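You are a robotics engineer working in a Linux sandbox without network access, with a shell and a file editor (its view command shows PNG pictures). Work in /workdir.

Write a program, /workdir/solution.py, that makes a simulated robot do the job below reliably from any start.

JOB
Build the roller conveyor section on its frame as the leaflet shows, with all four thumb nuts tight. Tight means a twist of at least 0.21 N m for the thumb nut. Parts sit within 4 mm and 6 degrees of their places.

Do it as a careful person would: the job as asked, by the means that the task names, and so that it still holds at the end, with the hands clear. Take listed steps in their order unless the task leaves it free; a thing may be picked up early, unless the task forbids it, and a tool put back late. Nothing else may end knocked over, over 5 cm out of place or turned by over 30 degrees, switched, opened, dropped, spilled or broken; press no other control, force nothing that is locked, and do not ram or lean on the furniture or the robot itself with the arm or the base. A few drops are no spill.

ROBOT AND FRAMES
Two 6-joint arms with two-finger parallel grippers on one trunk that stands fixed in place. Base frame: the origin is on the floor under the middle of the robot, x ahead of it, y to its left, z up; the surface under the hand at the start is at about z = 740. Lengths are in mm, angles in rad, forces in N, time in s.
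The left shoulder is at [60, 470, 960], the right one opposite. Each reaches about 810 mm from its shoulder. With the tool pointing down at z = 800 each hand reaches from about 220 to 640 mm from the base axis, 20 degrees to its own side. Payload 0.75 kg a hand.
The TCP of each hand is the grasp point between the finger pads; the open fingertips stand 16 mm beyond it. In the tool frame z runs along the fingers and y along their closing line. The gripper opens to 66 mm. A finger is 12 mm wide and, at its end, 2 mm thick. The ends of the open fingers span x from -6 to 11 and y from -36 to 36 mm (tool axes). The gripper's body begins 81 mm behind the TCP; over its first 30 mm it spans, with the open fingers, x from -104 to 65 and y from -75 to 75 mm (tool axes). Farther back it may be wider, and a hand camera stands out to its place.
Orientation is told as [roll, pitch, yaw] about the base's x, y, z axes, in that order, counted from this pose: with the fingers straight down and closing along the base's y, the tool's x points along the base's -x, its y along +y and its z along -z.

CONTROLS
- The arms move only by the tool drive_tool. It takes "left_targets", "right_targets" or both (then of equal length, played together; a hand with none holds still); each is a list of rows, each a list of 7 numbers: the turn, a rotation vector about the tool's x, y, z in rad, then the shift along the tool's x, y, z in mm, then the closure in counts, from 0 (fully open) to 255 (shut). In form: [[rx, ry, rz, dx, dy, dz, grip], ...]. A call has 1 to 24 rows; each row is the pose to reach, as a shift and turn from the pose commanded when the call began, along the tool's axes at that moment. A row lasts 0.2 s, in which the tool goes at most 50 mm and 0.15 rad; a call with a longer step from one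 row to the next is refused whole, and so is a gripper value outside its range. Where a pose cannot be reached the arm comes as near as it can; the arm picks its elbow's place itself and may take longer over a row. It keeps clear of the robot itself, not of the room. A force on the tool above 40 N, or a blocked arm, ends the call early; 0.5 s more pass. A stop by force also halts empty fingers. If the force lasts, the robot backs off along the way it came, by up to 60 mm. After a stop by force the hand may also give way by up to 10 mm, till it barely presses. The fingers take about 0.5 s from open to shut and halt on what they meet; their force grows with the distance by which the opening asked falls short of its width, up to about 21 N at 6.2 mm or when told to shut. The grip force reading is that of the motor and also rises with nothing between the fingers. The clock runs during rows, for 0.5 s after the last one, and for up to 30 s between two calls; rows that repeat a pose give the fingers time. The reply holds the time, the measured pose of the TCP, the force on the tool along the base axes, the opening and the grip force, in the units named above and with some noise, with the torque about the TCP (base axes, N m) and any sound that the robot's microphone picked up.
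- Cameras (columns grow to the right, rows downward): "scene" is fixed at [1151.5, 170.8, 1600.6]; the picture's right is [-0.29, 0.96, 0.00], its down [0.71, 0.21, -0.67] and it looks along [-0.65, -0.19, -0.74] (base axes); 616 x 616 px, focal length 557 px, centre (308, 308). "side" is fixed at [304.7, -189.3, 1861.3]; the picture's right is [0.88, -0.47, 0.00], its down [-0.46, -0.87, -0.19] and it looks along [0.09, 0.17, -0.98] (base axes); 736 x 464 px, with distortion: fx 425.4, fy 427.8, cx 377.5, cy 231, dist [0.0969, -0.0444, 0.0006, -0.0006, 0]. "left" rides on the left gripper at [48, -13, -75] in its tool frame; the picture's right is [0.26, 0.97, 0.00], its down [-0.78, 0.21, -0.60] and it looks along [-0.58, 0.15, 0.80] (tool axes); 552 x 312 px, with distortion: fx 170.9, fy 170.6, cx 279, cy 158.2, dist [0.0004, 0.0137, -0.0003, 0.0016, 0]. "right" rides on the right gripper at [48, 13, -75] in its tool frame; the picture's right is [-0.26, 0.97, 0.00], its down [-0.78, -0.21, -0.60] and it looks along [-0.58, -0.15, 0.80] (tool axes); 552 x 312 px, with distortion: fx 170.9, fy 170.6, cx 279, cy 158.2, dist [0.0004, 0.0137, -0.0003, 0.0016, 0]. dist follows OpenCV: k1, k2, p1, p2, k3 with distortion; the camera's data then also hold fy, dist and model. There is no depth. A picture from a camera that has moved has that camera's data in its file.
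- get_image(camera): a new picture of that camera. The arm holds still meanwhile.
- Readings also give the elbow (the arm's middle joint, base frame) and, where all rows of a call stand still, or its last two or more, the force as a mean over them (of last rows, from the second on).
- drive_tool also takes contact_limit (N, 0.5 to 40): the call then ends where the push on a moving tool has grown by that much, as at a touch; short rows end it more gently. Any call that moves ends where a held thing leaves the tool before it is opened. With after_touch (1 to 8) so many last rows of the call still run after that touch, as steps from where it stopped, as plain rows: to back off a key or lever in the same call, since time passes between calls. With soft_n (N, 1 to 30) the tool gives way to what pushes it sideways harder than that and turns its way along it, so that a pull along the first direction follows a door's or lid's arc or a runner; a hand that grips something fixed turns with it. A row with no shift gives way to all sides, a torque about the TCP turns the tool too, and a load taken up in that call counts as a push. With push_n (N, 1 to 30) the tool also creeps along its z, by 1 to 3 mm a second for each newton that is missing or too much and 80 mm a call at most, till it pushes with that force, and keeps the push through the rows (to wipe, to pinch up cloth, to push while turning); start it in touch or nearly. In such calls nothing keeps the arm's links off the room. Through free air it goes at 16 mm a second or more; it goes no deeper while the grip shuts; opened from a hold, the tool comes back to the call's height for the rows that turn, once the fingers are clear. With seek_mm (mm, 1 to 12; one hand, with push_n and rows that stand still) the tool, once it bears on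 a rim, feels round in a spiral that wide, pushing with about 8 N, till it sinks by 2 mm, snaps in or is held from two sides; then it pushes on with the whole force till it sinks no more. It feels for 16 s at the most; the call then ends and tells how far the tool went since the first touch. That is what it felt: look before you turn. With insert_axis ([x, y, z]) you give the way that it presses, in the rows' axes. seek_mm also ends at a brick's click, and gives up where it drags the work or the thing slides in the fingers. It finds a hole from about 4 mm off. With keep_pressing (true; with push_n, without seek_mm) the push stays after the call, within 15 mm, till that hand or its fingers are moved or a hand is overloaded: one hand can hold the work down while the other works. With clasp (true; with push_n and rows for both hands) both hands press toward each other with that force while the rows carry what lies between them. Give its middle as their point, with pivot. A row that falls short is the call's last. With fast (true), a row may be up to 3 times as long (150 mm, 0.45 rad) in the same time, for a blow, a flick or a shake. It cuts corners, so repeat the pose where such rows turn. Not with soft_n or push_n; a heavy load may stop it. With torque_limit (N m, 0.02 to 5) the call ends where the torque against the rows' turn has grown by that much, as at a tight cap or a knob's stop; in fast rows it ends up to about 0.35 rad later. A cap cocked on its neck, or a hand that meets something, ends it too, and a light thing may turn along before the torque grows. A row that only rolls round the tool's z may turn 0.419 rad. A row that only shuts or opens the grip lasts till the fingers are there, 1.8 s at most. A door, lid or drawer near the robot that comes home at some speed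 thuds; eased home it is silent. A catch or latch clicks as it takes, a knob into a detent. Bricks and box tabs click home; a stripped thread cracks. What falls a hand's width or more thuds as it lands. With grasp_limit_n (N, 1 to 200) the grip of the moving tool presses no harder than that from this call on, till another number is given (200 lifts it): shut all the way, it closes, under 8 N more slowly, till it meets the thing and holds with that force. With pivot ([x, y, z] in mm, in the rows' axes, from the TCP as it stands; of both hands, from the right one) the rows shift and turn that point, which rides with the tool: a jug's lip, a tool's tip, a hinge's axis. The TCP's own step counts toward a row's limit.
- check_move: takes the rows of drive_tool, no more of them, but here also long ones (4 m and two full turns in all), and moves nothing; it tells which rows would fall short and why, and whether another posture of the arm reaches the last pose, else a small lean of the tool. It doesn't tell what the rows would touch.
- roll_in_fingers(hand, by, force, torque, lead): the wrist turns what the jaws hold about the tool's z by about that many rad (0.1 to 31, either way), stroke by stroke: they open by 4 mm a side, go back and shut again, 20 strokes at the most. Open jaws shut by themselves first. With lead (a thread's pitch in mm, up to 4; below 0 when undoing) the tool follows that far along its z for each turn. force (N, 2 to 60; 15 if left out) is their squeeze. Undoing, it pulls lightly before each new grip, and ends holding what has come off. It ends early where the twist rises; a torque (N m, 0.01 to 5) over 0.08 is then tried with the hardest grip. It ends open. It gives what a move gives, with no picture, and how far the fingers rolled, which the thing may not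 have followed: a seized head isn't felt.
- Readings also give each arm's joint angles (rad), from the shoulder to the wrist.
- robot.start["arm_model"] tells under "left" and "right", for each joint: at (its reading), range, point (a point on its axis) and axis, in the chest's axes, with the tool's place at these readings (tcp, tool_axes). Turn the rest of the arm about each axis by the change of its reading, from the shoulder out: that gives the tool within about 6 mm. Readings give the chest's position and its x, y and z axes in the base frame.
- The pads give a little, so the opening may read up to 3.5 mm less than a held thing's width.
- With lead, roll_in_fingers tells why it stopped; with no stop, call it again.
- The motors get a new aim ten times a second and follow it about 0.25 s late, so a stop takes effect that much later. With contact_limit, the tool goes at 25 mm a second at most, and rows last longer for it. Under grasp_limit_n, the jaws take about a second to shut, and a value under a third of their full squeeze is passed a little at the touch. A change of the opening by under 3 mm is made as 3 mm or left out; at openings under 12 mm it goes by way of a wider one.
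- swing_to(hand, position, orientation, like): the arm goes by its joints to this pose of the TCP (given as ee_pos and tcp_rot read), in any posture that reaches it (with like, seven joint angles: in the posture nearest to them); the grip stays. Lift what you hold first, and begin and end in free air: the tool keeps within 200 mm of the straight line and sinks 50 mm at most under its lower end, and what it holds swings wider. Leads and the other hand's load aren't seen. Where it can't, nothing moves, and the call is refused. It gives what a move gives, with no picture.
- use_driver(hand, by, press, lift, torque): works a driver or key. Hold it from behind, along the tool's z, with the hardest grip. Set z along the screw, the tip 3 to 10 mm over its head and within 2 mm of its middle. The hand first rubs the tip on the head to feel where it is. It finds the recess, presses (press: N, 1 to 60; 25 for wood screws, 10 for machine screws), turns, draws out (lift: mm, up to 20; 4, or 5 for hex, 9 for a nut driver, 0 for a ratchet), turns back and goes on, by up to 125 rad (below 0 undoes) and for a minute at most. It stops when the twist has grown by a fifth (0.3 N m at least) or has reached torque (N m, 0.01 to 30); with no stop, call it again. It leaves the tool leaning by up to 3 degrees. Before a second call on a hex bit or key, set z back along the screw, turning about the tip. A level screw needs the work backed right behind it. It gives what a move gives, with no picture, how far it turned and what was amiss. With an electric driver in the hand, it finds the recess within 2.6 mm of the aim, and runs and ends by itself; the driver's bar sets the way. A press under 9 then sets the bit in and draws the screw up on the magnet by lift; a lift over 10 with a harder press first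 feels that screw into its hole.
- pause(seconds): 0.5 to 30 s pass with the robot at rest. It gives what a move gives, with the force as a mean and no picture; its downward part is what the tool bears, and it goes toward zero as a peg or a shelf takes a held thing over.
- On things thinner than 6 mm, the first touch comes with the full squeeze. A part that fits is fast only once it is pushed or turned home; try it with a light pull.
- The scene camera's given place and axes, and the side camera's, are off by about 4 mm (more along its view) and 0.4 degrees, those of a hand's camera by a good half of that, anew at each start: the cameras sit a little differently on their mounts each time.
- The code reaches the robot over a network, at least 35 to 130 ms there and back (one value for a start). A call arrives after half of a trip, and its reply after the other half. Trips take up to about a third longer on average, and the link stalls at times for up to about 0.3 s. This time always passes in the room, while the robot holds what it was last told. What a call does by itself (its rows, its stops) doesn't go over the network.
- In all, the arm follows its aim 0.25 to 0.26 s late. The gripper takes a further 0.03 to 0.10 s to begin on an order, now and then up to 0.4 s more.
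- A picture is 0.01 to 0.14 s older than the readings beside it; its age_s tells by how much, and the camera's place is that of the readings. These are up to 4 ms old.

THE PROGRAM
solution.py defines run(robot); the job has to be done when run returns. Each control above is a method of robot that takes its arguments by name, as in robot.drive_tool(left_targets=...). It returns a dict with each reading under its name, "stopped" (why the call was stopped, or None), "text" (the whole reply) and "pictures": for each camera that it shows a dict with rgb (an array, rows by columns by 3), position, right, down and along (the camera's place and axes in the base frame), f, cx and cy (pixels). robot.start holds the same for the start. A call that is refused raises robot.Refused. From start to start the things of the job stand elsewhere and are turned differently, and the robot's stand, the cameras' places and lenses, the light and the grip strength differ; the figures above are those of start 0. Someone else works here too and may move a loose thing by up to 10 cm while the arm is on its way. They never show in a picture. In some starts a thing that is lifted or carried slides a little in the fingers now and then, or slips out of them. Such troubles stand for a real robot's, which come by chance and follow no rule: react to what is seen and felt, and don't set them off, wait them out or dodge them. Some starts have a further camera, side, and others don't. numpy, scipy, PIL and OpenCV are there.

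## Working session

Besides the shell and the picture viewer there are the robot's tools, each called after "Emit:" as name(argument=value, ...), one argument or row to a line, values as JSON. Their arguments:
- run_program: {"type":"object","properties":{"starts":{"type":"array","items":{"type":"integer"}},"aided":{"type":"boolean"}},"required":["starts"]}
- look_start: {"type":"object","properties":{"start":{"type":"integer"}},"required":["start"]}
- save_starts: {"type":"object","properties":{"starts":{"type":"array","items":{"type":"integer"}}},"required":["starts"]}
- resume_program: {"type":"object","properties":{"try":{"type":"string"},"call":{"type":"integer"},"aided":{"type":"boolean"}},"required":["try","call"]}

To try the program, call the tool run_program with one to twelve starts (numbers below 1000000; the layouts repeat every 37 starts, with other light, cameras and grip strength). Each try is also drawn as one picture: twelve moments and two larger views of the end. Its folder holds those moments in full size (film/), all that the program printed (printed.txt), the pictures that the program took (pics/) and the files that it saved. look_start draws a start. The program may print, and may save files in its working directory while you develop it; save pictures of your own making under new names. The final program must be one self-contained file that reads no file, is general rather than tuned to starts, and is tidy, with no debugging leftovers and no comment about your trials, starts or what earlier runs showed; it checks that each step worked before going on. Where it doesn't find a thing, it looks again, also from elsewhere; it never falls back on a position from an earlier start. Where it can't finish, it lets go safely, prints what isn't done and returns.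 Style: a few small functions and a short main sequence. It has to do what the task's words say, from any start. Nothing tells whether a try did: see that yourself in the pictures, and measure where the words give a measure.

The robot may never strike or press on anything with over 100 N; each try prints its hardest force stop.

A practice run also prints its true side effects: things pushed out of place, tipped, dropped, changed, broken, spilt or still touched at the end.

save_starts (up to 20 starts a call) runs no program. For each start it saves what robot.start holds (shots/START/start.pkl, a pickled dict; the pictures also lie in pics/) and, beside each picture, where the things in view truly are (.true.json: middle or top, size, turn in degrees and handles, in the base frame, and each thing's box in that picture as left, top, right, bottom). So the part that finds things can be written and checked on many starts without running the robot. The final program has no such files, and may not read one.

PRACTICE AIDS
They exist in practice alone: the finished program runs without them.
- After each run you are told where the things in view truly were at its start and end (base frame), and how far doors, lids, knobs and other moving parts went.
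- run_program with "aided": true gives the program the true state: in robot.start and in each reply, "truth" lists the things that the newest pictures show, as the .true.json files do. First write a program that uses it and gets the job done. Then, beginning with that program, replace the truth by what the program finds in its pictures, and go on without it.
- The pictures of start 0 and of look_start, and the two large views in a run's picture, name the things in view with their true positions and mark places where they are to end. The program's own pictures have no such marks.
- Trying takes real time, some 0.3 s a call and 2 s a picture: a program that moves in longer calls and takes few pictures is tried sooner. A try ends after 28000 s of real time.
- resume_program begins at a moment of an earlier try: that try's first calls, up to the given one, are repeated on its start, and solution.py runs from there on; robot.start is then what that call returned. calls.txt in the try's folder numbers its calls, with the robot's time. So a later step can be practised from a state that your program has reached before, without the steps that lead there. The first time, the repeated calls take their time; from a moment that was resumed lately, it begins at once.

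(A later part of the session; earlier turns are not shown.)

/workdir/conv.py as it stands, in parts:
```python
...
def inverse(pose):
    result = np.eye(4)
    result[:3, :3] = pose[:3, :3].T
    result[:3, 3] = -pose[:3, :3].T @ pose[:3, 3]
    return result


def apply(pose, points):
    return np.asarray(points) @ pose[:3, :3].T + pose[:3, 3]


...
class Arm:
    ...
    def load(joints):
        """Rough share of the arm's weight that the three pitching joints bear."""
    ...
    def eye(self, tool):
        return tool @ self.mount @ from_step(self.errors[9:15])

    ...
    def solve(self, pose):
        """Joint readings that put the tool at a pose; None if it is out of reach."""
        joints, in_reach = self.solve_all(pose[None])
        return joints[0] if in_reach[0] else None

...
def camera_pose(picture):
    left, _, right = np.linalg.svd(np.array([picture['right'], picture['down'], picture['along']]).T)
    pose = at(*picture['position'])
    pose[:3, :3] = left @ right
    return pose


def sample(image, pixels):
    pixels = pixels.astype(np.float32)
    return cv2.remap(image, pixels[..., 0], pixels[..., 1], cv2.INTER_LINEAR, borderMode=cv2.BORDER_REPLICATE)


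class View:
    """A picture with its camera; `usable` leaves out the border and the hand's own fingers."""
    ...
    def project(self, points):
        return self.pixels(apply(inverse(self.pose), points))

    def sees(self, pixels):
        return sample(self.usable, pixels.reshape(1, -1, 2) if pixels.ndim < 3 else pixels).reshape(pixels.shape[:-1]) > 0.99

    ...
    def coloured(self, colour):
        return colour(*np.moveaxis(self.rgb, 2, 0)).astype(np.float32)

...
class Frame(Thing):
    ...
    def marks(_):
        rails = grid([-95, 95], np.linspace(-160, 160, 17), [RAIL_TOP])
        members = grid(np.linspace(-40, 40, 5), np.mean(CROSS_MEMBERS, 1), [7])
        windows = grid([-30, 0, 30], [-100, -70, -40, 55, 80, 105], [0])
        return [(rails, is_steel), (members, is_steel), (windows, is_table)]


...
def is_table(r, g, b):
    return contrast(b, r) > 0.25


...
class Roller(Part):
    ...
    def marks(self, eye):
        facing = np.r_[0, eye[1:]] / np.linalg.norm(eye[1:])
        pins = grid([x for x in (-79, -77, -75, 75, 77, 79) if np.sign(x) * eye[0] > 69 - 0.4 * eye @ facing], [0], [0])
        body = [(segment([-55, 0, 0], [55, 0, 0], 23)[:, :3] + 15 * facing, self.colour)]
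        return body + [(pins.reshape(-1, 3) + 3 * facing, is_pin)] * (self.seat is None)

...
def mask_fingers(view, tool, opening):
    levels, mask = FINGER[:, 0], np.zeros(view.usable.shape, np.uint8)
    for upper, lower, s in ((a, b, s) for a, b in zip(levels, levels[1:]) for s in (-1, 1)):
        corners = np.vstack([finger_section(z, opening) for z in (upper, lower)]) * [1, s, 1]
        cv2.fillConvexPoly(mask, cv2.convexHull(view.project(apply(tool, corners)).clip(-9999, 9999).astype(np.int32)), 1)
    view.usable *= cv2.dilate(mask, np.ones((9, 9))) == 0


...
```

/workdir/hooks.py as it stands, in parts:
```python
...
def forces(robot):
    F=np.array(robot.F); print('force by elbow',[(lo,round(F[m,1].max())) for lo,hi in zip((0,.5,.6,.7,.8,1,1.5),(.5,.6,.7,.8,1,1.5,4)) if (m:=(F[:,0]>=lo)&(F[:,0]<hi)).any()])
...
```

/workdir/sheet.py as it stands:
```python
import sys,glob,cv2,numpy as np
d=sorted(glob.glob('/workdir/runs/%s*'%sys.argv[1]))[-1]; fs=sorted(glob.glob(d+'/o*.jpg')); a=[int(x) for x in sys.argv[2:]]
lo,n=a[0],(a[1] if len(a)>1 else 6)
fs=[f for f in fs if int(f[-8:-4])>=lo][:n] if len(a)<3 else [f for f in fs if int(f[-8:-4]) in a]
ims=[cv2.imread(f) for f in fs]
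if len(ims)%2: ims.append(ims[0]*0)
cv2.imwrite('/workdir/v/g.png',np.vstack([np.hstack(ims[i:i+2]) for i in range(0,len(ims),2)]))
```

View /workdir/v/g.png

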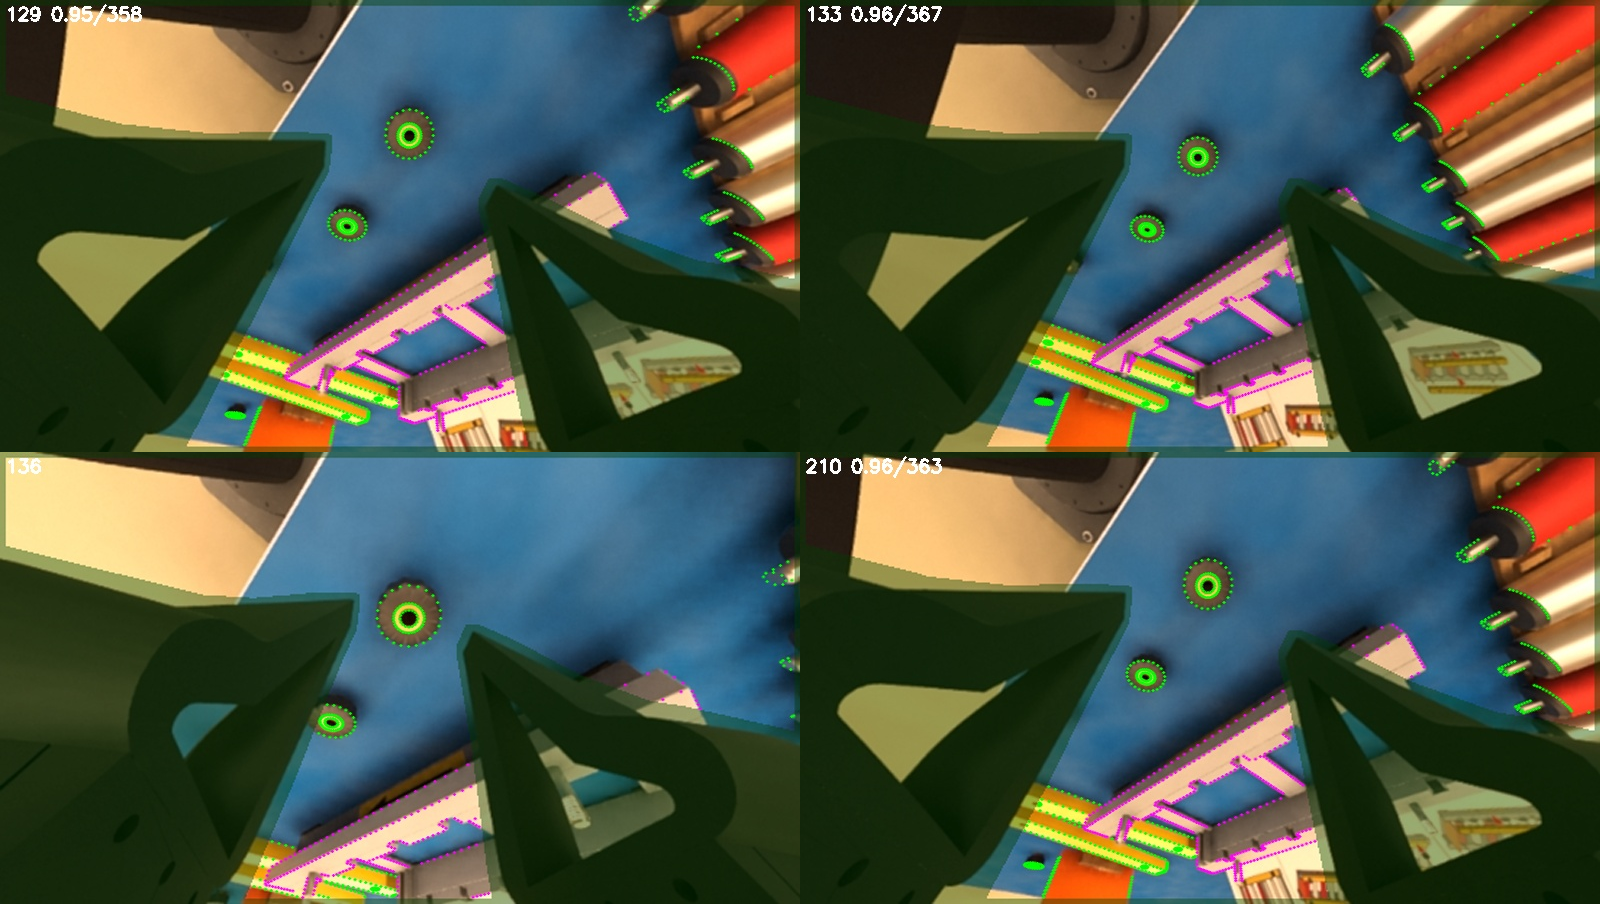

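```bash
cd /workdir && cat > cast.py <<'E'
import sys,glob,json; sys.path.insert(0,'/workdir')
from hooks import *
def views(d):
    cell,n=pickle.load(open(sorted(glob.glob(d+'/s*.pkl'),key=lambda f:int(f.split('/s')[-1][:-4]))[0],'rb'))
    for f in sorted(glob.glob(d+'/pics/*.png')):
        name=f[:-4].split('_')[-1]
        if name not in('left','right') or '/000_' in f: continue
        p=json.load(open(f[:-4]+'.json')); p['rgb']=cv2.imread(f)[:,:,::-1]
        arm=cell.arms[name=='right']; e=arm.errors.copy(); arm.errors[:]=0; j=arm.solve(camera_pose(p)@inverse(arm.mount)); arm.errors[:]=e
        if j is None: continue
        arm.joints=j; v=View(p,arm.eye(arm.pose)); mask_fingers(v,arm.pose,66)
        yield cell,arm,v,f,p
if __name__=='__main__':
  for d in sorted(sum([glob.glob('/workdir/runs/'+a+'*') for a in sys.argv[1:]],[])):
    R={'left':[],'right':[]}
    for k,(cell,arm,v,f,p) in enumerate(views(d)):
        if k>22: break
        px=v.project(apply(cell.home,Frame.marks(0)[0][0])); ok=v.sees(px)
        if ok.sum()<12: continue
        c=sample(v.rgb,px[None])[0][ok]; t=v.rgb[(v.coloured(is_table)*v.usable)>0]
        m=np.median(c,0); tm=np.median(t,0)
        R[arm.name].append([m[1],m[0]/m[1],m[2]/m[1],tm[1],tm[0]/tm[1],tm[2]/tm[1]])
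    print(d[-12:],*['| %3d %.2f %.2f (%2d %.2f %.2f) t %3d %.2f %.2f'%(*np.median(R[n],0)[:3],*np.std(R[n],0)[:3],*np.median(R[n],0)[3:]) for n in R])
E
python3 cast.py 062 061 058
```

```text
058_start100 | 201 1.06 0.87 (11 0.01 0.01) t 104 0.41 1.47 | 189 1.05 0.88 (10 0.01 0.01) t 103 0.41 1.49
058_start101 | 183 1.04 0.86 (10 0.00 0.00) t  93 0.41 1.50 | 166 1.00 0.86 ( 7 0.00 0.00) t  91 0.38 1.49
/058_start85 | 211 1.00 0.87 ( 9 0.00 0.00) t 112 0.39 1.44 | 223 0.99 0.87 ( 5 0.01 0.01) t 128 0.41 1.42
/058_start91 | 199 0.98 0.88 (10 0.00 0.00) t 105 0.38 1.48 | 192 0.98 0.89 (10 0.00 0.00) t 116 0.40 1.49
/058_start92 | 224 1.02 0.89 ( 9 0.00 0.00) t 125 0.41 1.46 | 219 1.01 0.89 ( 7 0.00 0.00) t 128 0.41 1.45
/058_start93 | 214 1.02 0.88 ( 8 0.00 0.00) t 113 0.40 1.47 | 206 1.06 0.87 ( 4 0.00 0.00) t 116 0.43 1.46
/058_start94 | 193 1.00 0.90 (11 0.00 0.00) t  95 0.39 1.59 | 211 0.97 0.90 ( 8 0.01 0.01) t 109 0.38 1.56
/058_start95 | 233 1.01 0.87 (10 0.00 0.01) t 124 0.41 1.44 | 195 1.02 0.87 ( 6 0.01 0.01) t 110 0.40 1.43
/058_start96 | 188 1.03 0.87 ( 9 0.01 0.01) t 100 0.38 1.46 | 190 1.05 0.87 ( 9 0.01 0.01) t 102 0.42 1.48
/058_start97 | 209 1.03 0.89 (12 0.00 0.00) t 105 0.41 1.49 | 177 1.03 0.88 ( 7 0.00 0.00) t  97 0.40 1.49
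/058_start98 | 183 1.01 0.87 ( 5 0.00 0.00) t  87 0.40 1.53 | 172 1.04 0.83 ( 7 0.01 0.01) t  91 0.42 1.46
/058_start99 | 203 1.01 0.85 ( 7 0.01 0.00) t 103 0.39 1.47 | 188 1.04 0.83 ( 6 0.01 0.01) t 104 0.42 1.42
061_start104 | 217 1.00 0.86 (19 0.00 0.02) t 122 0.38 1.42 | 217 0.98 0.90 (10 0.00 0.01) t 128 0.40 1.46
061_start105 | 183 1.01 0.90 ( 5 0.00 0.00) t  92 0.38 1.59 | 156 1.04 0.88 ( 8 0.00 0.01) t  81 0.40 1.56
061_start106 | 223 0.98 0.89 ( 6 0.01 0.01) t 115 0.38 1.50 | 176 1.02 0.83 ( 9 0.01 0.01) t  95 0.41 1.43
061_start107 | 180 1.01 0.88 ( 5 0.00 0.01) t  94 0.41 1.52 | 179 1.00 0.87 ( 6 0.00 0.00) t 100 0.39 1.50
061_start108 | 181 0.96 0.90 ( 8 0.00 0.00) t  90 0.36 1.56 | 195 1.00 0.86 ( 6 0.01 0.00) t 107 0.40 1.48
061_start109 | 217 1.01 0.91 (10 0.00 0.00) t 119 0.40 1.49 | 187 1.04 0.88 ( 9 0.00 0.00) t 109 0.42 1.45
061_start110 | 254 1.00 0.99 ( 0 0.00 0.02) t 146 0.42 1.50 | 208 1.00 0.91 ( 9 0.00 0.01) t 123 0.40 1.49
061_start111 | 231 0.99 0.90 (10 0.00 0.01) t 129 0.38 1.47 | 222 1.00 0.89 (10 0.00 0.01) t 128 0.40 1.45
061_start112 | 177 1.03 0.89 ( 6 0.00 0.00) t  91 0.38 1.54 | 171 1.03 0.88 ( 6 0.01 0.01) t  91 0.40 1.52
061_start113 | 245 1.02 0.87 ( 9 0.01 0.01) t 141 0.41 1.42 | 213 1.02 0.87 (10 0.01 0.01) t 123 0.41 1.42
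061_start114 | 170 1.05 0.86 ( 5 0.00 0.00) t  84 0.40 1.54 | 169 1.08 0.86 ( 5 0.01 0.00) t  87 0.42 1.53
061_start115 | 195 1.00 0.91 ( 4 0.00 0.00) t 105 0.37 1.54 | 214 0.98 0.91 ( 8 0.01 0.01) t 121 0.38 1.51
062_start116 | 176 1.04 0.83 ( 9 0.00 0.01) t  95 0.39 1.46 | 189 1.05 0.84 ( 9 0.00 0.01) t  95 0.41 1.47
062_start117 | 165 1.03 0.86 ( 5 0.00 0.00) t  86 0.38 1.48 | 175 0.98 0.90 ( 8 0.00 0.00) t  94 0.38 1.53
062_start118 | 191 1.03 0.88 ( 9 0.00 0.00) t  96 0.40 1.51 | 158 1.05 0.85 ( 6 0.00 0.00) t  89 0.42 1.47
062_start119 | 190 1.09 0.86 ( 8 0.00 0.00) t  95 0.42 1.46 | 179 1.06 0.85 ( 6 0.00 0.01) t  99 0.43 1.45
062_start120 | 202 1.22 0.78 (12 0.03 0.00) t 108 0.49 1.33 | 217 1.05 0.86 (10 0.01 0.01) t 117 0.43 1.44
062_start121 | 209 1.02 0.85 (10 0.00 0.00) t 110 0.40 1.41 | 213 1.02 0.85 (11 0.01 0.01) t 121 0.41 1.42
062_start122 | 205 1.02 0.90 ( 9 0.00 0.00) t 101 0.41 1.55 | 165 1.03 0.88 ( 9 0.00 0.01) t  93 0.41 1.52
062_start123 | 208 1.03 0.89 (14 0.00 0.01) t 122 0.39 1.46 | 209 1.03 0.89 (14 0.01 0.01) t 121 0.41 1.47
062_start124 | 191 1.03 0.88 (10 0.00 0.00) t  98 0.41 1.49 | 168 1.00 0.88 ( 6 0.01 0.01) t  90 0.39 1.52
062_start125 | 213 0.99 0.91 ( 9 0.00 0.00) t 114 0.37 1.53 | 188 0.97 0.93 ( 8 0.00 0.00) t 108 0.37 1.54
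062_start126 | 199 0.95 0.95 (10 0.00 0.00) t 112 0.35 1.57 | 204 0.99 0.93 (10 0.00 0.00) t 116 0.39 1.53
062_start127 | 210 1.04 0.89 (10 0.00 0.00) t 111 0.42 1.47 | 209 1.06 0.87 ( 8 0.01 0.01) t 121 0.43 1.43
```

```bash
cd /workdir && grep -v -e ' seated' -e ' lower' -e 'slip?' runs/062_start123/log.txt | awk '/TROUBLE/{c++} {L[NR]=$0} END{for(i=1;i<=NR;i++) if(L[i]~/TROUBLE/){s=i;break}; for(i=s-16;i<s+22;i++) print L[i]}' | cut -c1-130; grep -e ' slide ' -e TROUBLE runs/062_start123/log.txt | cut -c1-100;  grep seated runs/062_start123/log.txt | awk '{print $1,$(NF-1),$NF}' | uniq -w3 | tail -22 | tr '\n' ';'
```

```text
625 line [-0.7 -0.1 17.4] 1.17
626 touch [ 1.5 -5.3] [ 2.7 -4.4  8. ]
627 touch [-1.5  5.3] [0.2 6.8 8.3]
627 gauged [-0.   0.   0.   0.3  0.2 -0.3] [1.  0.3] [1.5 1.2]
627 free
628 pull -0.07 6.10 [-0.1 -0.1]
630 touch [-1.5 -1.2] [-0.3 -0.6  6.5]
631 catch [-0.3 -0.6  6.5] [-0.  -0.9  4.5]
632 pull 7.44 15.70 [-1.4 -0.6]
639 stroke 5.29 0.04 28.80 [-0.1  0.5  6.6]
644 stroke 4.18 0.02 28.50 [0.5 0.5 6.1]
650 stroke 3.07 0.05 28.20 [-0.3  0.1  4.6]
658 stroke 1.95 0.07 29.10 [-0.3 -0.1  2. ]
664 stroke 0.84 0.04 28.20 [0.1 0.4 1. ]
669 stroke 0.20 0.07 28.50 [-2.1 -1.3  0.8]
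688 STOP drive_tool stopped in row 12 (right hand): the arm was blocked (hand on something outside); the comma
695 TROUBLE a thumb nut does not sit straight on its stud
729 leaflet [748.4 -63.2] 2.55 250.00
729 FIT thumb nut [  89. -110.] right 4.5 0.00 [ 0.   0.  11.5]
733 sight thumb nut 0.74 [ 0.   0.   0.   0.2 -0.1  0. ]
737 still thumb nut 0.64 [ 0.   0.   0.   0.1 -0.2 -0. ]
746 tighten 0.00 0.30 0.32 0.31 0.28 0.21 0.23 0.33 | 0.00 -0.86 27.90
752 FIT thumb nut [-89. 110.] left 2.1 0.00 [ 0.   0.  11.5]
756 sight thumb nut 0.65 [-0.   0.   0.   0.1 -0.1 -0.1]
759 still thumb nut 0.00 [ 0.  0. -0.  0.  0. -0.]
759 TROUBLE the thumb nut has been moved
789 leaflet [748.4 -63.2] 2.55 250.00
789 FIT thumb nut [-89. 110.] left 2.0 0.00 [ 0.   0.  11.5]
793 sight thumb nut 0.62 [-0.   0.   0.  -0.2  0.2 -0. ]
796 still thumb nut 0.49 [-0.  -0.  -0.  -0.1  0.2  0. ]
807 held False (0.56 35) [ 0.   0.   0.   1.2  0.  -0.9] [0.1 0.1 0.1 0.5 0.2 0.7]
808 line [-0.1  0.1 18.4] 1.39
809 touch [-5.5 -0.4] [-6.1 -1.1  5.6]
810 touch [5.5 0.4] [ 6.  -1.5  8. ]
810 gauged [ 0.   0.   0.  -0.5 -0.6  3. ] [ 0.1 -1. ] [-0.1 -1.3]
810 free
811 pull -0.29 7.00 [0.6 0.5]
813 touch [0.1 1.3] [-0.2 -1.   6.9]
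161 slide [385.  84.] [ 0.   0.  -0.5 -2.7  0.2  0. ] (32.90 32.90)
162 slide [385.  84.] [ 0.   0.  -0.1 -0.2 -0.7  0. ] (32.90 32.90)
440 slide [385. -48.] [ 0.   0.  -0.4  0.5 -2.5  0. ] (32.90 32.90)
441 slide [385. -48.] [ 0.   0.  -0.5  0.5 -1.5  0. ] (33.20 32.90)
442 slide [385. -48.] [ 0.   0.  -0.4  0.6 -1.   0. ] (33.20 32.90)
695 TROUBLE a thumb nut does not sit straight on its stud
759 TROUBLE the thumb nut has been moved
1001 TROUBLE the left hand met something on its way down
1051 TROUBLE the left hand met something on its way down
1101 TROUBLE the left hand met something on its way down
1151 TROUBLE the left hand met something on its way down
1201 TROUBLE the left hand met something on its way down
1225 TROUBLE the left hand met something on its way down
419 [385.7 84.3];483 [383.6 -46.3];609 [388.8 -42.6];706 [366.7 -49.7];708 [366.7 -49.5];752 [366.8 -49.7];766 [366.5 -49.7];768 [366.7 -49.6];888 [370.5 -51.6];890 [370.4 -51.6];892 [370.1 -51.7];895 [369.1 -52.1];979 [367.3 -53.3];981 [367.4 -53.1];1009 [367.3 -53.2];1011 [367.4 -53.3];1059 [367.1 -53.4];1061 [367.1 -53.1];1109 [367.5 -53.4];1111 [367.7 -53.3];1159 [367.3 -53.5];1161 [367.5 -53.3];
```

```bash
cd /workdir && awk '$1>=664 && $1<=697' runs/062_start123/forces.txt | cut -c1-125; awk '$1>=990 && $1<=1002' runs/062_start123/forces.txt | cut -c1-125;  python3 sheet.py 062_start123 620 706 $(ls runs/062_start123/o*.jpg | sed 's/.*o0*//;s/.jpg//' | awk '$1>985 && $1<1001' | head -2) ; grep -B3 -A3 TROUBLE runs/062_start122/log.txt | cut -c1-200;  grep -B5 -A3 STOP runs/062_start117/log.txt | cut -c1-150
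```

```text
664 drive r 14 p [ 478. -154.  824.] F [2. 2. 0.] M [-0.1  0.2  0. ] w 28.2 q [ 0.66  0.76  1.2  -0.03  1.2   2.8 ]
665 drive r 2 p [ 478. -154.  824.] F [3. 2. 0.] M [-0.2  0.3  0. ] w 28.2 q [ 0.66  0.76  1.2  -0.03  1.2   2.81]
666 drive r 3 p [ 478. -154.  824.] F [ 3.  2. -0.] M [-0.   0.1  0. ] w 42.2 q [ 0.66  0.76  1.2  -0.03  1.2   2.81]
667 drive r 15 p [ 478. -154.  824.] F [ 2.  1. -0.] M [-0.1  0.2  0. ] w 42.2 q [ 0.66  0.76  1.2  -0.03  1.2  -2.79]
668 drive r 3 p [ 478. -154.  824.] F [ 3.  2. -0.] M [-0.1  0.1  0. ] w 28.5 q [ 0.65  0.76  1.2  -0.03  1.2  -2.79]
669 drive r 9 p [ 476. -155.  824.] F [-4. -3.  0.] M [-0.   0.1  0.1] w 28.5 q [ 0.65  0.76  1.2  -0.02  1.21  0.43]
670 drive r 1 p [ 476. -155.  824.] F [-4. -2. -0.] M [-0.   0.1  0. ] w 28.5 q [ 0.66  0.76  1.2  -0.02  1.21  0.64]
671 drive r 1 p [ 476. -155.  824.] F [-8. -6. -1.] M [ 0.1 -0.1  0. ] w 28.5 q [ 0.66  0.76  1.2  -0.02  1.21  0.83]
672 drive r 1 p [ 476. -155.  824.] F [-4. -3.  0.] M [-0.   0.   0.1] w 28.5 q [ 0.66  0.76  1.2  -0.02  1.21  1.03]
673 drive r 1 p [ 476. -154.  824.] F [-4. -1.  0.] M [-0.2  0.3  0. ] w 28.5 q [ 0.66  0.76  1.2  -0.02  1.21  1.19]
674 drive r 1 p [ 476. -154.  824.] F [-3. -2. -1.] M [-0.3  0.3  0.1] w 28.5 q [ 0.66  0.76  1.2  -0.02  1.21  1.38]
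675 drive r 1 p [ 476. -154.  824.] F [-3. -1. -0.] M [-0.2  0.3  0.2] w 28.5 q [ 0.66  0.76  1.2  -0.02  1.21  1.55]
676 drive r 1 p [ 476. -154.  824.] F [-4. -2. -0.] M [-0.1  0.1  0.2] w 28.5 q [ 0.66  0.76  1.2  -0.02  1.21  1.68]
677 drive r 1 p [ 477. -154.  824.] F [-1. -1. -0.] M [-0.2  0.2  0.3] w 28.5 q [ 0.66  0.76  1.2  -0.02  1.21  1.75]
678 drive r 1 p [ 476. -153.  824.] F [-2.  0. -0.] M [ 0.  -0.2  0.3] w 28.5 q [ 0.66  0.76  1.2  -0.02  1.2   1.81]
679 drive r 1 p [ 476. -153.  824.] F [ 6.  5. -0.] M [-0.3  0.3  0.3] w 28.5 q [ 0.66  0.76  1.2  -0.02  1.2   1.85]
680 drive r 1 p [ 476. -152.  824.] F [-7. -4.  1.] M [ 0.  -0.   0.3] w 28.8 q [ 0.66  0.76  1.2  -0.02  1.2   1.89]
681 drive r 1 p [ 476. -152.  824.] F [-6. -3. -2.] M [-0.2  0.2  0.2] w 28.5 q [ 0.66  0.76  1.2  -0.02  1.2   1.94]
682 drive r 1 p [ 476. -150.  824.] F [0. 2. 0.] M [-0.1  0.4  0.2] w 27.9 q [ 0.66  0.76  1.2  -0.02  1.2   2.06]
683 drive r 1 p [ 477. -149.  824.] F [6. 8. 0.] M [-0.1  0.4  0.2] w 27.9 q [ 0.66  0.76  1.2  -0.02  1.19  2.18]
684 drive r 1 p [ 477. -148.  824.] F [ 1.  4. -0.] M [-0.1  0.2  0.2] w 27.3 q [ 0.66  0.76  1.2  -0.02  1.19  2.25]
685 drive r 1 p [ 478. -147.  824.] F [ 9. 10. -0.] M [-0.1  0.3  0.1] w 26.4 q [ 0.66  0.76  1.2  -0.02  1.18  2.34]
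686 drive r 2 p [ 478. -147.  824.] F [ 4.  3. -0.] M [-0.1  0.2 -0. ] w 26.0 q [ 0.66  0.76  1.2  -0.02  1.18  2.34]
687 drive r 3 p [ 478. -147.  824.] F [ 3.  2. -1.] M [-0.2  0.1 -0. ] w 42.2 q [ 0.66  0.76  1.2  -0.02  1.18  2.34]
688 drive r 13 p [ 482. -153.  824.] F [5. 6. 1.] M [ 0.   0.2 -0.1] w 41.5 q [ 0.65  0.76  1.2  -0.01  1.18 -1.33]
689 drive r 2 p [ 482. -154.  828.] F [-10.  -6.  -1.] M [ 0.2 -0.2 -0. ] w 42.2 q [ 0.65  0.76  1.18 -0.04  1.21 -1.28]
690 drive r 2 p [ 481. -152.  829.] F [-12. -10.   1.] M [-0.  -0.1 -0. ] w 42.2 q [ 0.66  0.76  1.18 -0.03  1.21 -1.29]
691 drive r 2 p [ 480. -150.  828.] F [3. 2. 4.] M [-0.1  0.2 -0. ] w 42.2 q [ 0.66  0.76  1.18 -0.03  1.21 -1.3 ]
692 drive r 2 p [ 480. -150.  827.] F [-12. -10.   1.] M [ 0.1 -0.   0. ] w 42.2 q [ 0.66  0.77  1.18 -0.03  1.21 -1.3 ]
693 drive r 2 p [ 480. -150.  826.] F [4. 3. 4.] M [-0.2  0.3  0. ] w 42.2 q [ 0.66  0.77  1.18 -0.03  1.21 -1.3 ]
694 drive r 2 p [ 479. -150.  825.] F [4. 3. 4.] M [-0.2  0.3  0. ] w 42.2 q [ 0.66  0.77  1.18 -0.03  1.21 -1.3 ]
695 drive r 3 p [ 479. -151.  824.] F [-7. -5. -3.] M [ 0.2 -0.2 -0. ] w 0.0 q [ 0.66  0.77  1.18 -0.03  1.21 -1.3 ]
696 drive r 2 p [ 479. -151.  825.] F [-2. -1. -2.] M [ 0.1 -0.1 -0. ] w 0.0 q [ 0.66  0.77  1.18 -0.03  1.21 -1.3 ]
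697 drive r 3 p [ 479. -152.  825.] F [-6. -4. -3.] M [ 0.2 -0.3 -0. ] w 12.1 q [ 0.66  0.77  1.18 -0.03  1.22 -1.3 ]
991 drive l 4 p [212.  56. 851.] F [ 0. -3.  5.] M [0.2 0.1 0. ] w 65.7 q [ 1.24  0.28  2.01 -0.08  0.48  0.12]
992 drive l 2 p [211.  58. 849.] F [ 0. -3.  5.] M [0.3 0.1 0. ] w 65.7 q [ 1.24  0.28  2.01 -0.08  0.47  0.12]
993 drive l 2 p [211.  58. 849.] F [-1. -1.  3.] M [0.2 0.  0. ] w 65.7 q [ 1.24  0.28  2.02 -0.08  0.47  0.12]
994 drive l 2 p [212.  58. 849.] F [-1. -1.  5.] M [0.2 0.  0. ] w 65.7 q [ 1.24  0.28  2.02 -0.08  0.47  0.12]
995 drive l 2 p [212.  58. 849.] F [ 0. -1.  4.] M [ 0.3  0.1 -0. ] w 65.7 q [ 1.24  0.28  2.02 -0.08  0.47  0.12]
996 drive l 2 p [212.  59. 848.] F [ 0. -0.  4.] M [0.2 0.  0. ] w 65.7 q [ 1.23  0.28  2.02 -0.08  0.47  0.12]
997 drive l 2 p [211.  59. 848.] F [-0.  0.  4.] M [0.2 0.  0. ] w 65.7 q [ 1.23  0.28  2.02 -0.08  0.47  0.12]
998 drive l 2 p [211.  59. 848.] F [ 0. -0.  4.] M [0.2 0.1 0. ] w 65.7 q [ 1.23  0.28  2.02 -0.08  0.47  0.12]
999 drive l 2 p [211.  59. 848.] F [-1.  0.  3.] M [0.2 0.  0. ] w 65.7 q [ 1.23  0.28  2.02 -0.08  0.47  0.12]
1000 drive l 2 p [211.  59. 848.] F [-0.  0.  3.] M [0.2 0.  0. ] w 65.7 q [ 1.23  0.28  2.02 -0.08  0.47  0.12]
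1001 drive l 8 p [216.  54. 841.] F [-1.  4.  3.] M [0.2 0.1 0.1] w 65.7 q [ 1.23  0.31  1.99 -0.08  0.48  0.12]
1002 drive l 6 p [219.  57. 967.] F [-1. -1. -6.] M [-0.2 -0.1  0. ] w 65.7 q [ 1.22  0.11  1.79 -0.04  0.91  0.08]
812 stroke 1.95 0.08 28.70 [0.1 0.2 2.7]
818 stroke 0.84 0.08 28.10 [-0.7  0.2 -0.7]
825 stroke 0.20 0.08 28.10 [-2.3  2.  -0.6]
880 TROUBLE the hand was disturbed as it turned a thumb nut
890 seated thumb nut 0.89 [-0.   0.3  0.   0.5  0.3 -0.7] [379.9 -26.5]
890 seated thumb nut 0.00 [ 0. -0. -0. -0. -0. -0.] [379.9 -26.5]
890 seated thumb nut 0.00 [ 0. -0. -0. -0. -0. -0.] [379.9 -26.5]
313 held True (0.97 37) [-0.   0.   0.1  0.1  0.2  0.2] [0.8 0.2 0.1 0.6 0.1 0.2]
319 line [-0.8 -0.3 30.6] 0.65
320 lower 15.00 [-0.6  0.5 12.5]
321 lower 5.00 [ 0.7 -1.5  6.5]
322 lower -5.00 [ 1.1 -1.8  6. ]
323 STOP drive_tool stopped in row 2 (left hand): the force on the tool passed its limit at 40 N (the readings
323 seek [ 1.6 -1.1 -1. ]
331 seated brake roller 0.80 [-0.   0.2  0.   0.4  0.   0.5] [386.2  35.6]
331 FIT brake roller [  0. -15.] left 1.1 0.00 [3.5 0.  6. ]
```

View /workdir/v/g.png

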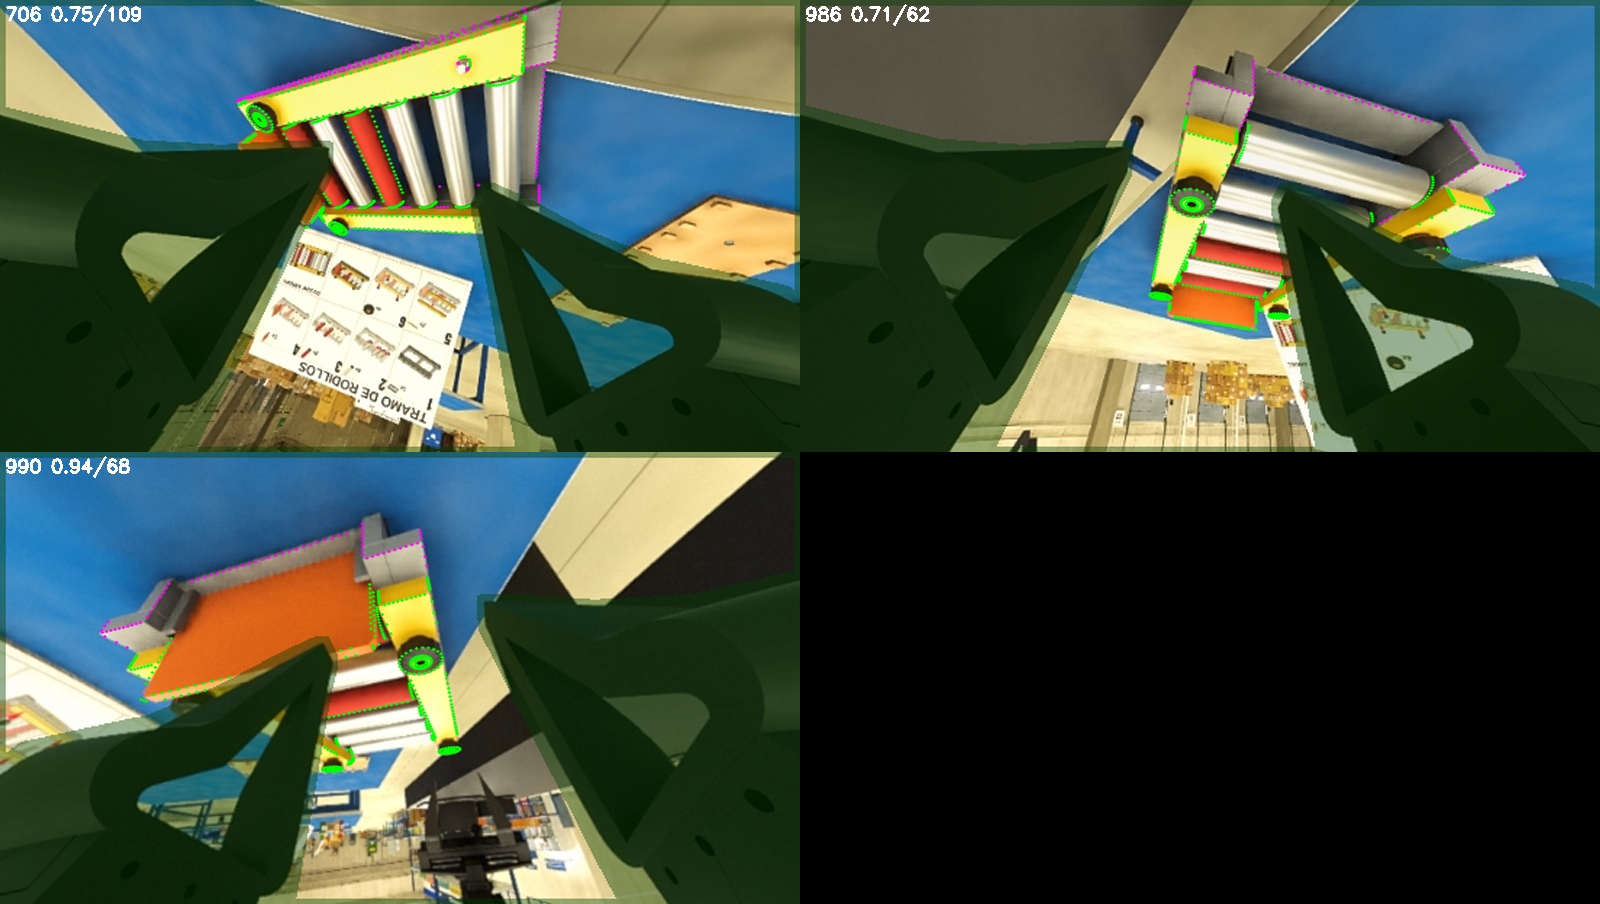

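```bash
cd /workdir && awk '$1>=825 && $1<=881' runs/062_start122/forces.txt | sed 's/drive //; s/F \[[^]]*\]//; s/q \[.* \(-\?[0-9.]*\) *\]/\1/; s/M \[.* \(-\?[0-9.]*\) *\]/\1/' | tr -s ' ' | cut -d' ' -f1,3,6,7,9- | tr '\n' ';'; cat > /tmp/p3.py <<'E'
import re,glob,numpy as np
out=[]
for d in sorted(glob.glob('/workdir/runs/06[12]_*')+glob.glob('/workdir/runs/058_*')+glob.glob('/workdir/runs/051_*')):
    F={}
    for l in open(d+'/forces.txt'):
        m=re.match(r'(\d+) \w+ (\w) (\d+) p \[(.*?)\] F .* w ([\d.]+)',l)
        if m: F[int(m[1])]=(int(m[3]),np.array([float(x) for x in m[4].split()]),float(m[5]))
    seg=[]
    for n in sorted(F):
        if F[n][0]==1 and 20<F[n][2]<31: seg.append(n)
        else:
            if len(seg)>2:
                w=np.array([F[k][2] for k in [seg[0]-1]+seg]); p=np.array([F[k][1][:2] for k in [seg[0]-1]+seg])
                out.append((round(w[0]-w[-1],1),round(np.linalg.norm(p[-1]-p[0]),1),w[-1],d[-8:],seg[0],len(seg)))
            seg=[]
print(); print(len(out)); 
for o in sorted(out,key=lambda o:-o[0])[:14]: print(*o)
print('drop',np.percentile([o[0] for o in out],[50,75,90,95]),'stray',np.percentile([o[1] for o in out],[50,75,90,95,99]))
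E
python3 /tmp/p3.py
```

```text
825 9 83. 825.] w 28.1 -0.43;826 1 83. 825.] 28.1 -0.63;827 1 83. 824.] 28.1 -0.83;828 1 83. 824.] w 28.1 -1.03;829 1 83. 824.] w 28.1 -1.24;830 1 82. 824.] w 28.1 -1.43;831 1 82. 824.] 28.1 -1.63;832 1 82. 825.] 28.1 -1.83;833 1 82. 825.] w 28.1 -2.03;834 1 82. 824.] 28.1 -2.22;835 1 82. 824.] 28.1 -2.42;836 1 82. 824.] w 28.1 -2.62;837 1 82. 824.] w 28.1 -2.76;838 2 82. 824.] w 28.1 -2.77;839 3 82. 824.] 42.2 -2.76;840 14 80. 826.] 42.2 2.78;841 2 81. 825.] 42.2 2.78;842 3 81. 825.] 28.9 2.78;843 1 81. 825.] w 28.9 2.72;844 1 80. 825.] w 28.3 2.63;845 1 80. 825.] w 28.1 2.46;846 1 80. 825.] w 28.1 2.41;847 1 80. 826.] w 28.1 2.38;848 1 80. 826.] w 28.3 2.33;849 1 80. 826.] w 28.7 2.29;850 1 79. 826.] w 28.5 2.22;851 1 77. 826.] w 27.9 2.12;852 1 76. 826.] w 27.6 2.04;853 1 76. 826.] w 27.4 1.94;854 1 74. 826.] w 25.3 1.74;855 2 74. 826.] 25.1 1.74;856 3 74. 826.] 42.2 1.74;857 3 72. 828.] 42.4 2.78;858 2 77. 824.] 42.2 2.79;859 2 77. 825.] 42.2 2.78;860 3 79. 825.] w 27.7 2.78;861 1 76. 825.] w 27.0 2.61;862 1 75. 825.] w 26.8 2.53;863 2 75. 825.] 26.8 2.52;864 3 75. 825.] 41.6 2.52;865 1 76. 825.] 41.6 2.79;866 2 76. 825.] 41.6 2.79;867 3 78. 824.] 26.8 2.78;868 1 76. 824.] w 26.0 ;869 2 76. 824.] 26.0 2.69;870 3 76. 825.] 42.2 2.69;871 1 76. 825.] w 42.2 2.79;872 2 76. 825.] w 42.2 2.79;873 3 76. 825.] 26.2 2.79;874 1 74. 825.] w 25.1 2.66;875 2 74. 825.] 25.1 2.66;876 3 74. 825.] 42.0 2.66;877 1 75. 826.] 42.0 ;878 2 76. 825.] 42.0 ;879 3 76. 825.] w 26.0 2.79;880 1 74. 825.] w 24.7 2.61;881 2 74. 825.] 24.5 2.61;
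193
3.6 9.2 25.3 start122 843 12
2.8 8.0 26.0 start123 555 18
2.1 8.2 26.4 start123 670 16
1.6 7.1 26.9 start105 771 14
1.5 5.8 27.3 start123 853 20
1.4 7.6 27.4 start110 729 15
1.2 8.1 27.1 _start78 941 16
1.2 6.3 27.8 start105 866 17
1.0 5.1 27.9 start103 871 16
1.0 5.0 28.0 start105 790 11
0.9 1.0 27.9 start111 753 14
0.8 3.0 28.0 _start70 917 14
0.8 1.0 28.1 _start71 708 15
0.8 2.0 28.0 _start74 877 14
drop [0.   0.3  0.8  0.94] stray [1.4   2.2   3.2   6.3   8.232]
```

```bash
cd /workdir && cat > /tmp/p4.py <<'E'
import sys,glob; sys.path.insert(0,'/workdir')
from hooks import *
R=[]
for d in sorted(glob.glob('/workdir/runs/06[12]_*')+glob.glob('/workdir/runs/05[148]_*')+glob.glob('/workdir/runs/049_*')):
  for n in('left','right'):
    A=[]
    for f in sorted(glob.glob(d+'/pics/*_%s.png'%n)):
        im=cv2.imread(f)[:,:,::-1].astype(np.float32); t=im[is_table(*np.moveaxis(im,2,0))]; m=np.median(t,0); A.append([len(t),m[0]/m[1],m[2]/m[1],m[1]])
    A=np.array(A); R.append([*A[0],*np.median(A[1:],0),A[:,0].min(),*A[:,1:3].std(0)])
R=np.array(R); print(len(R)); print(np.percentile(R,[0,5,50,95,100],axis=0)); print('start/median',np.percentile(R[:,1:3]/R[:,5:7],[0,5,50,95,100],axis=0).T)
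E
python3 /tmp/p4.py
```

```text
144
[[29624.       0.34     1.32    75.   40739.       0.34     1.32    78.    3262.       0.02     0.01]
 [35882.25     0.38     1.41    84.15 41617.8      0.37     1.42    85.    4269.25     0.02     0.02]
 [51308.5      0.41     1.47   105.5  51251.       0.39     1.49   103.   13062.       0.03     0.02]
 [65984.25     0.45     1.56   133.7  57483.17     0.43     1.58   126.42 20224.       0.03     0.03]
 [76056.       0.5      1.61   158.   58671.       0.49     1.62   142.   36944.       0.04     0.04]]
start/median [[0.98 1.   1.04 1.08 1.1 ]
 [0.96 0.97 0.99 1.   1.01]]
```

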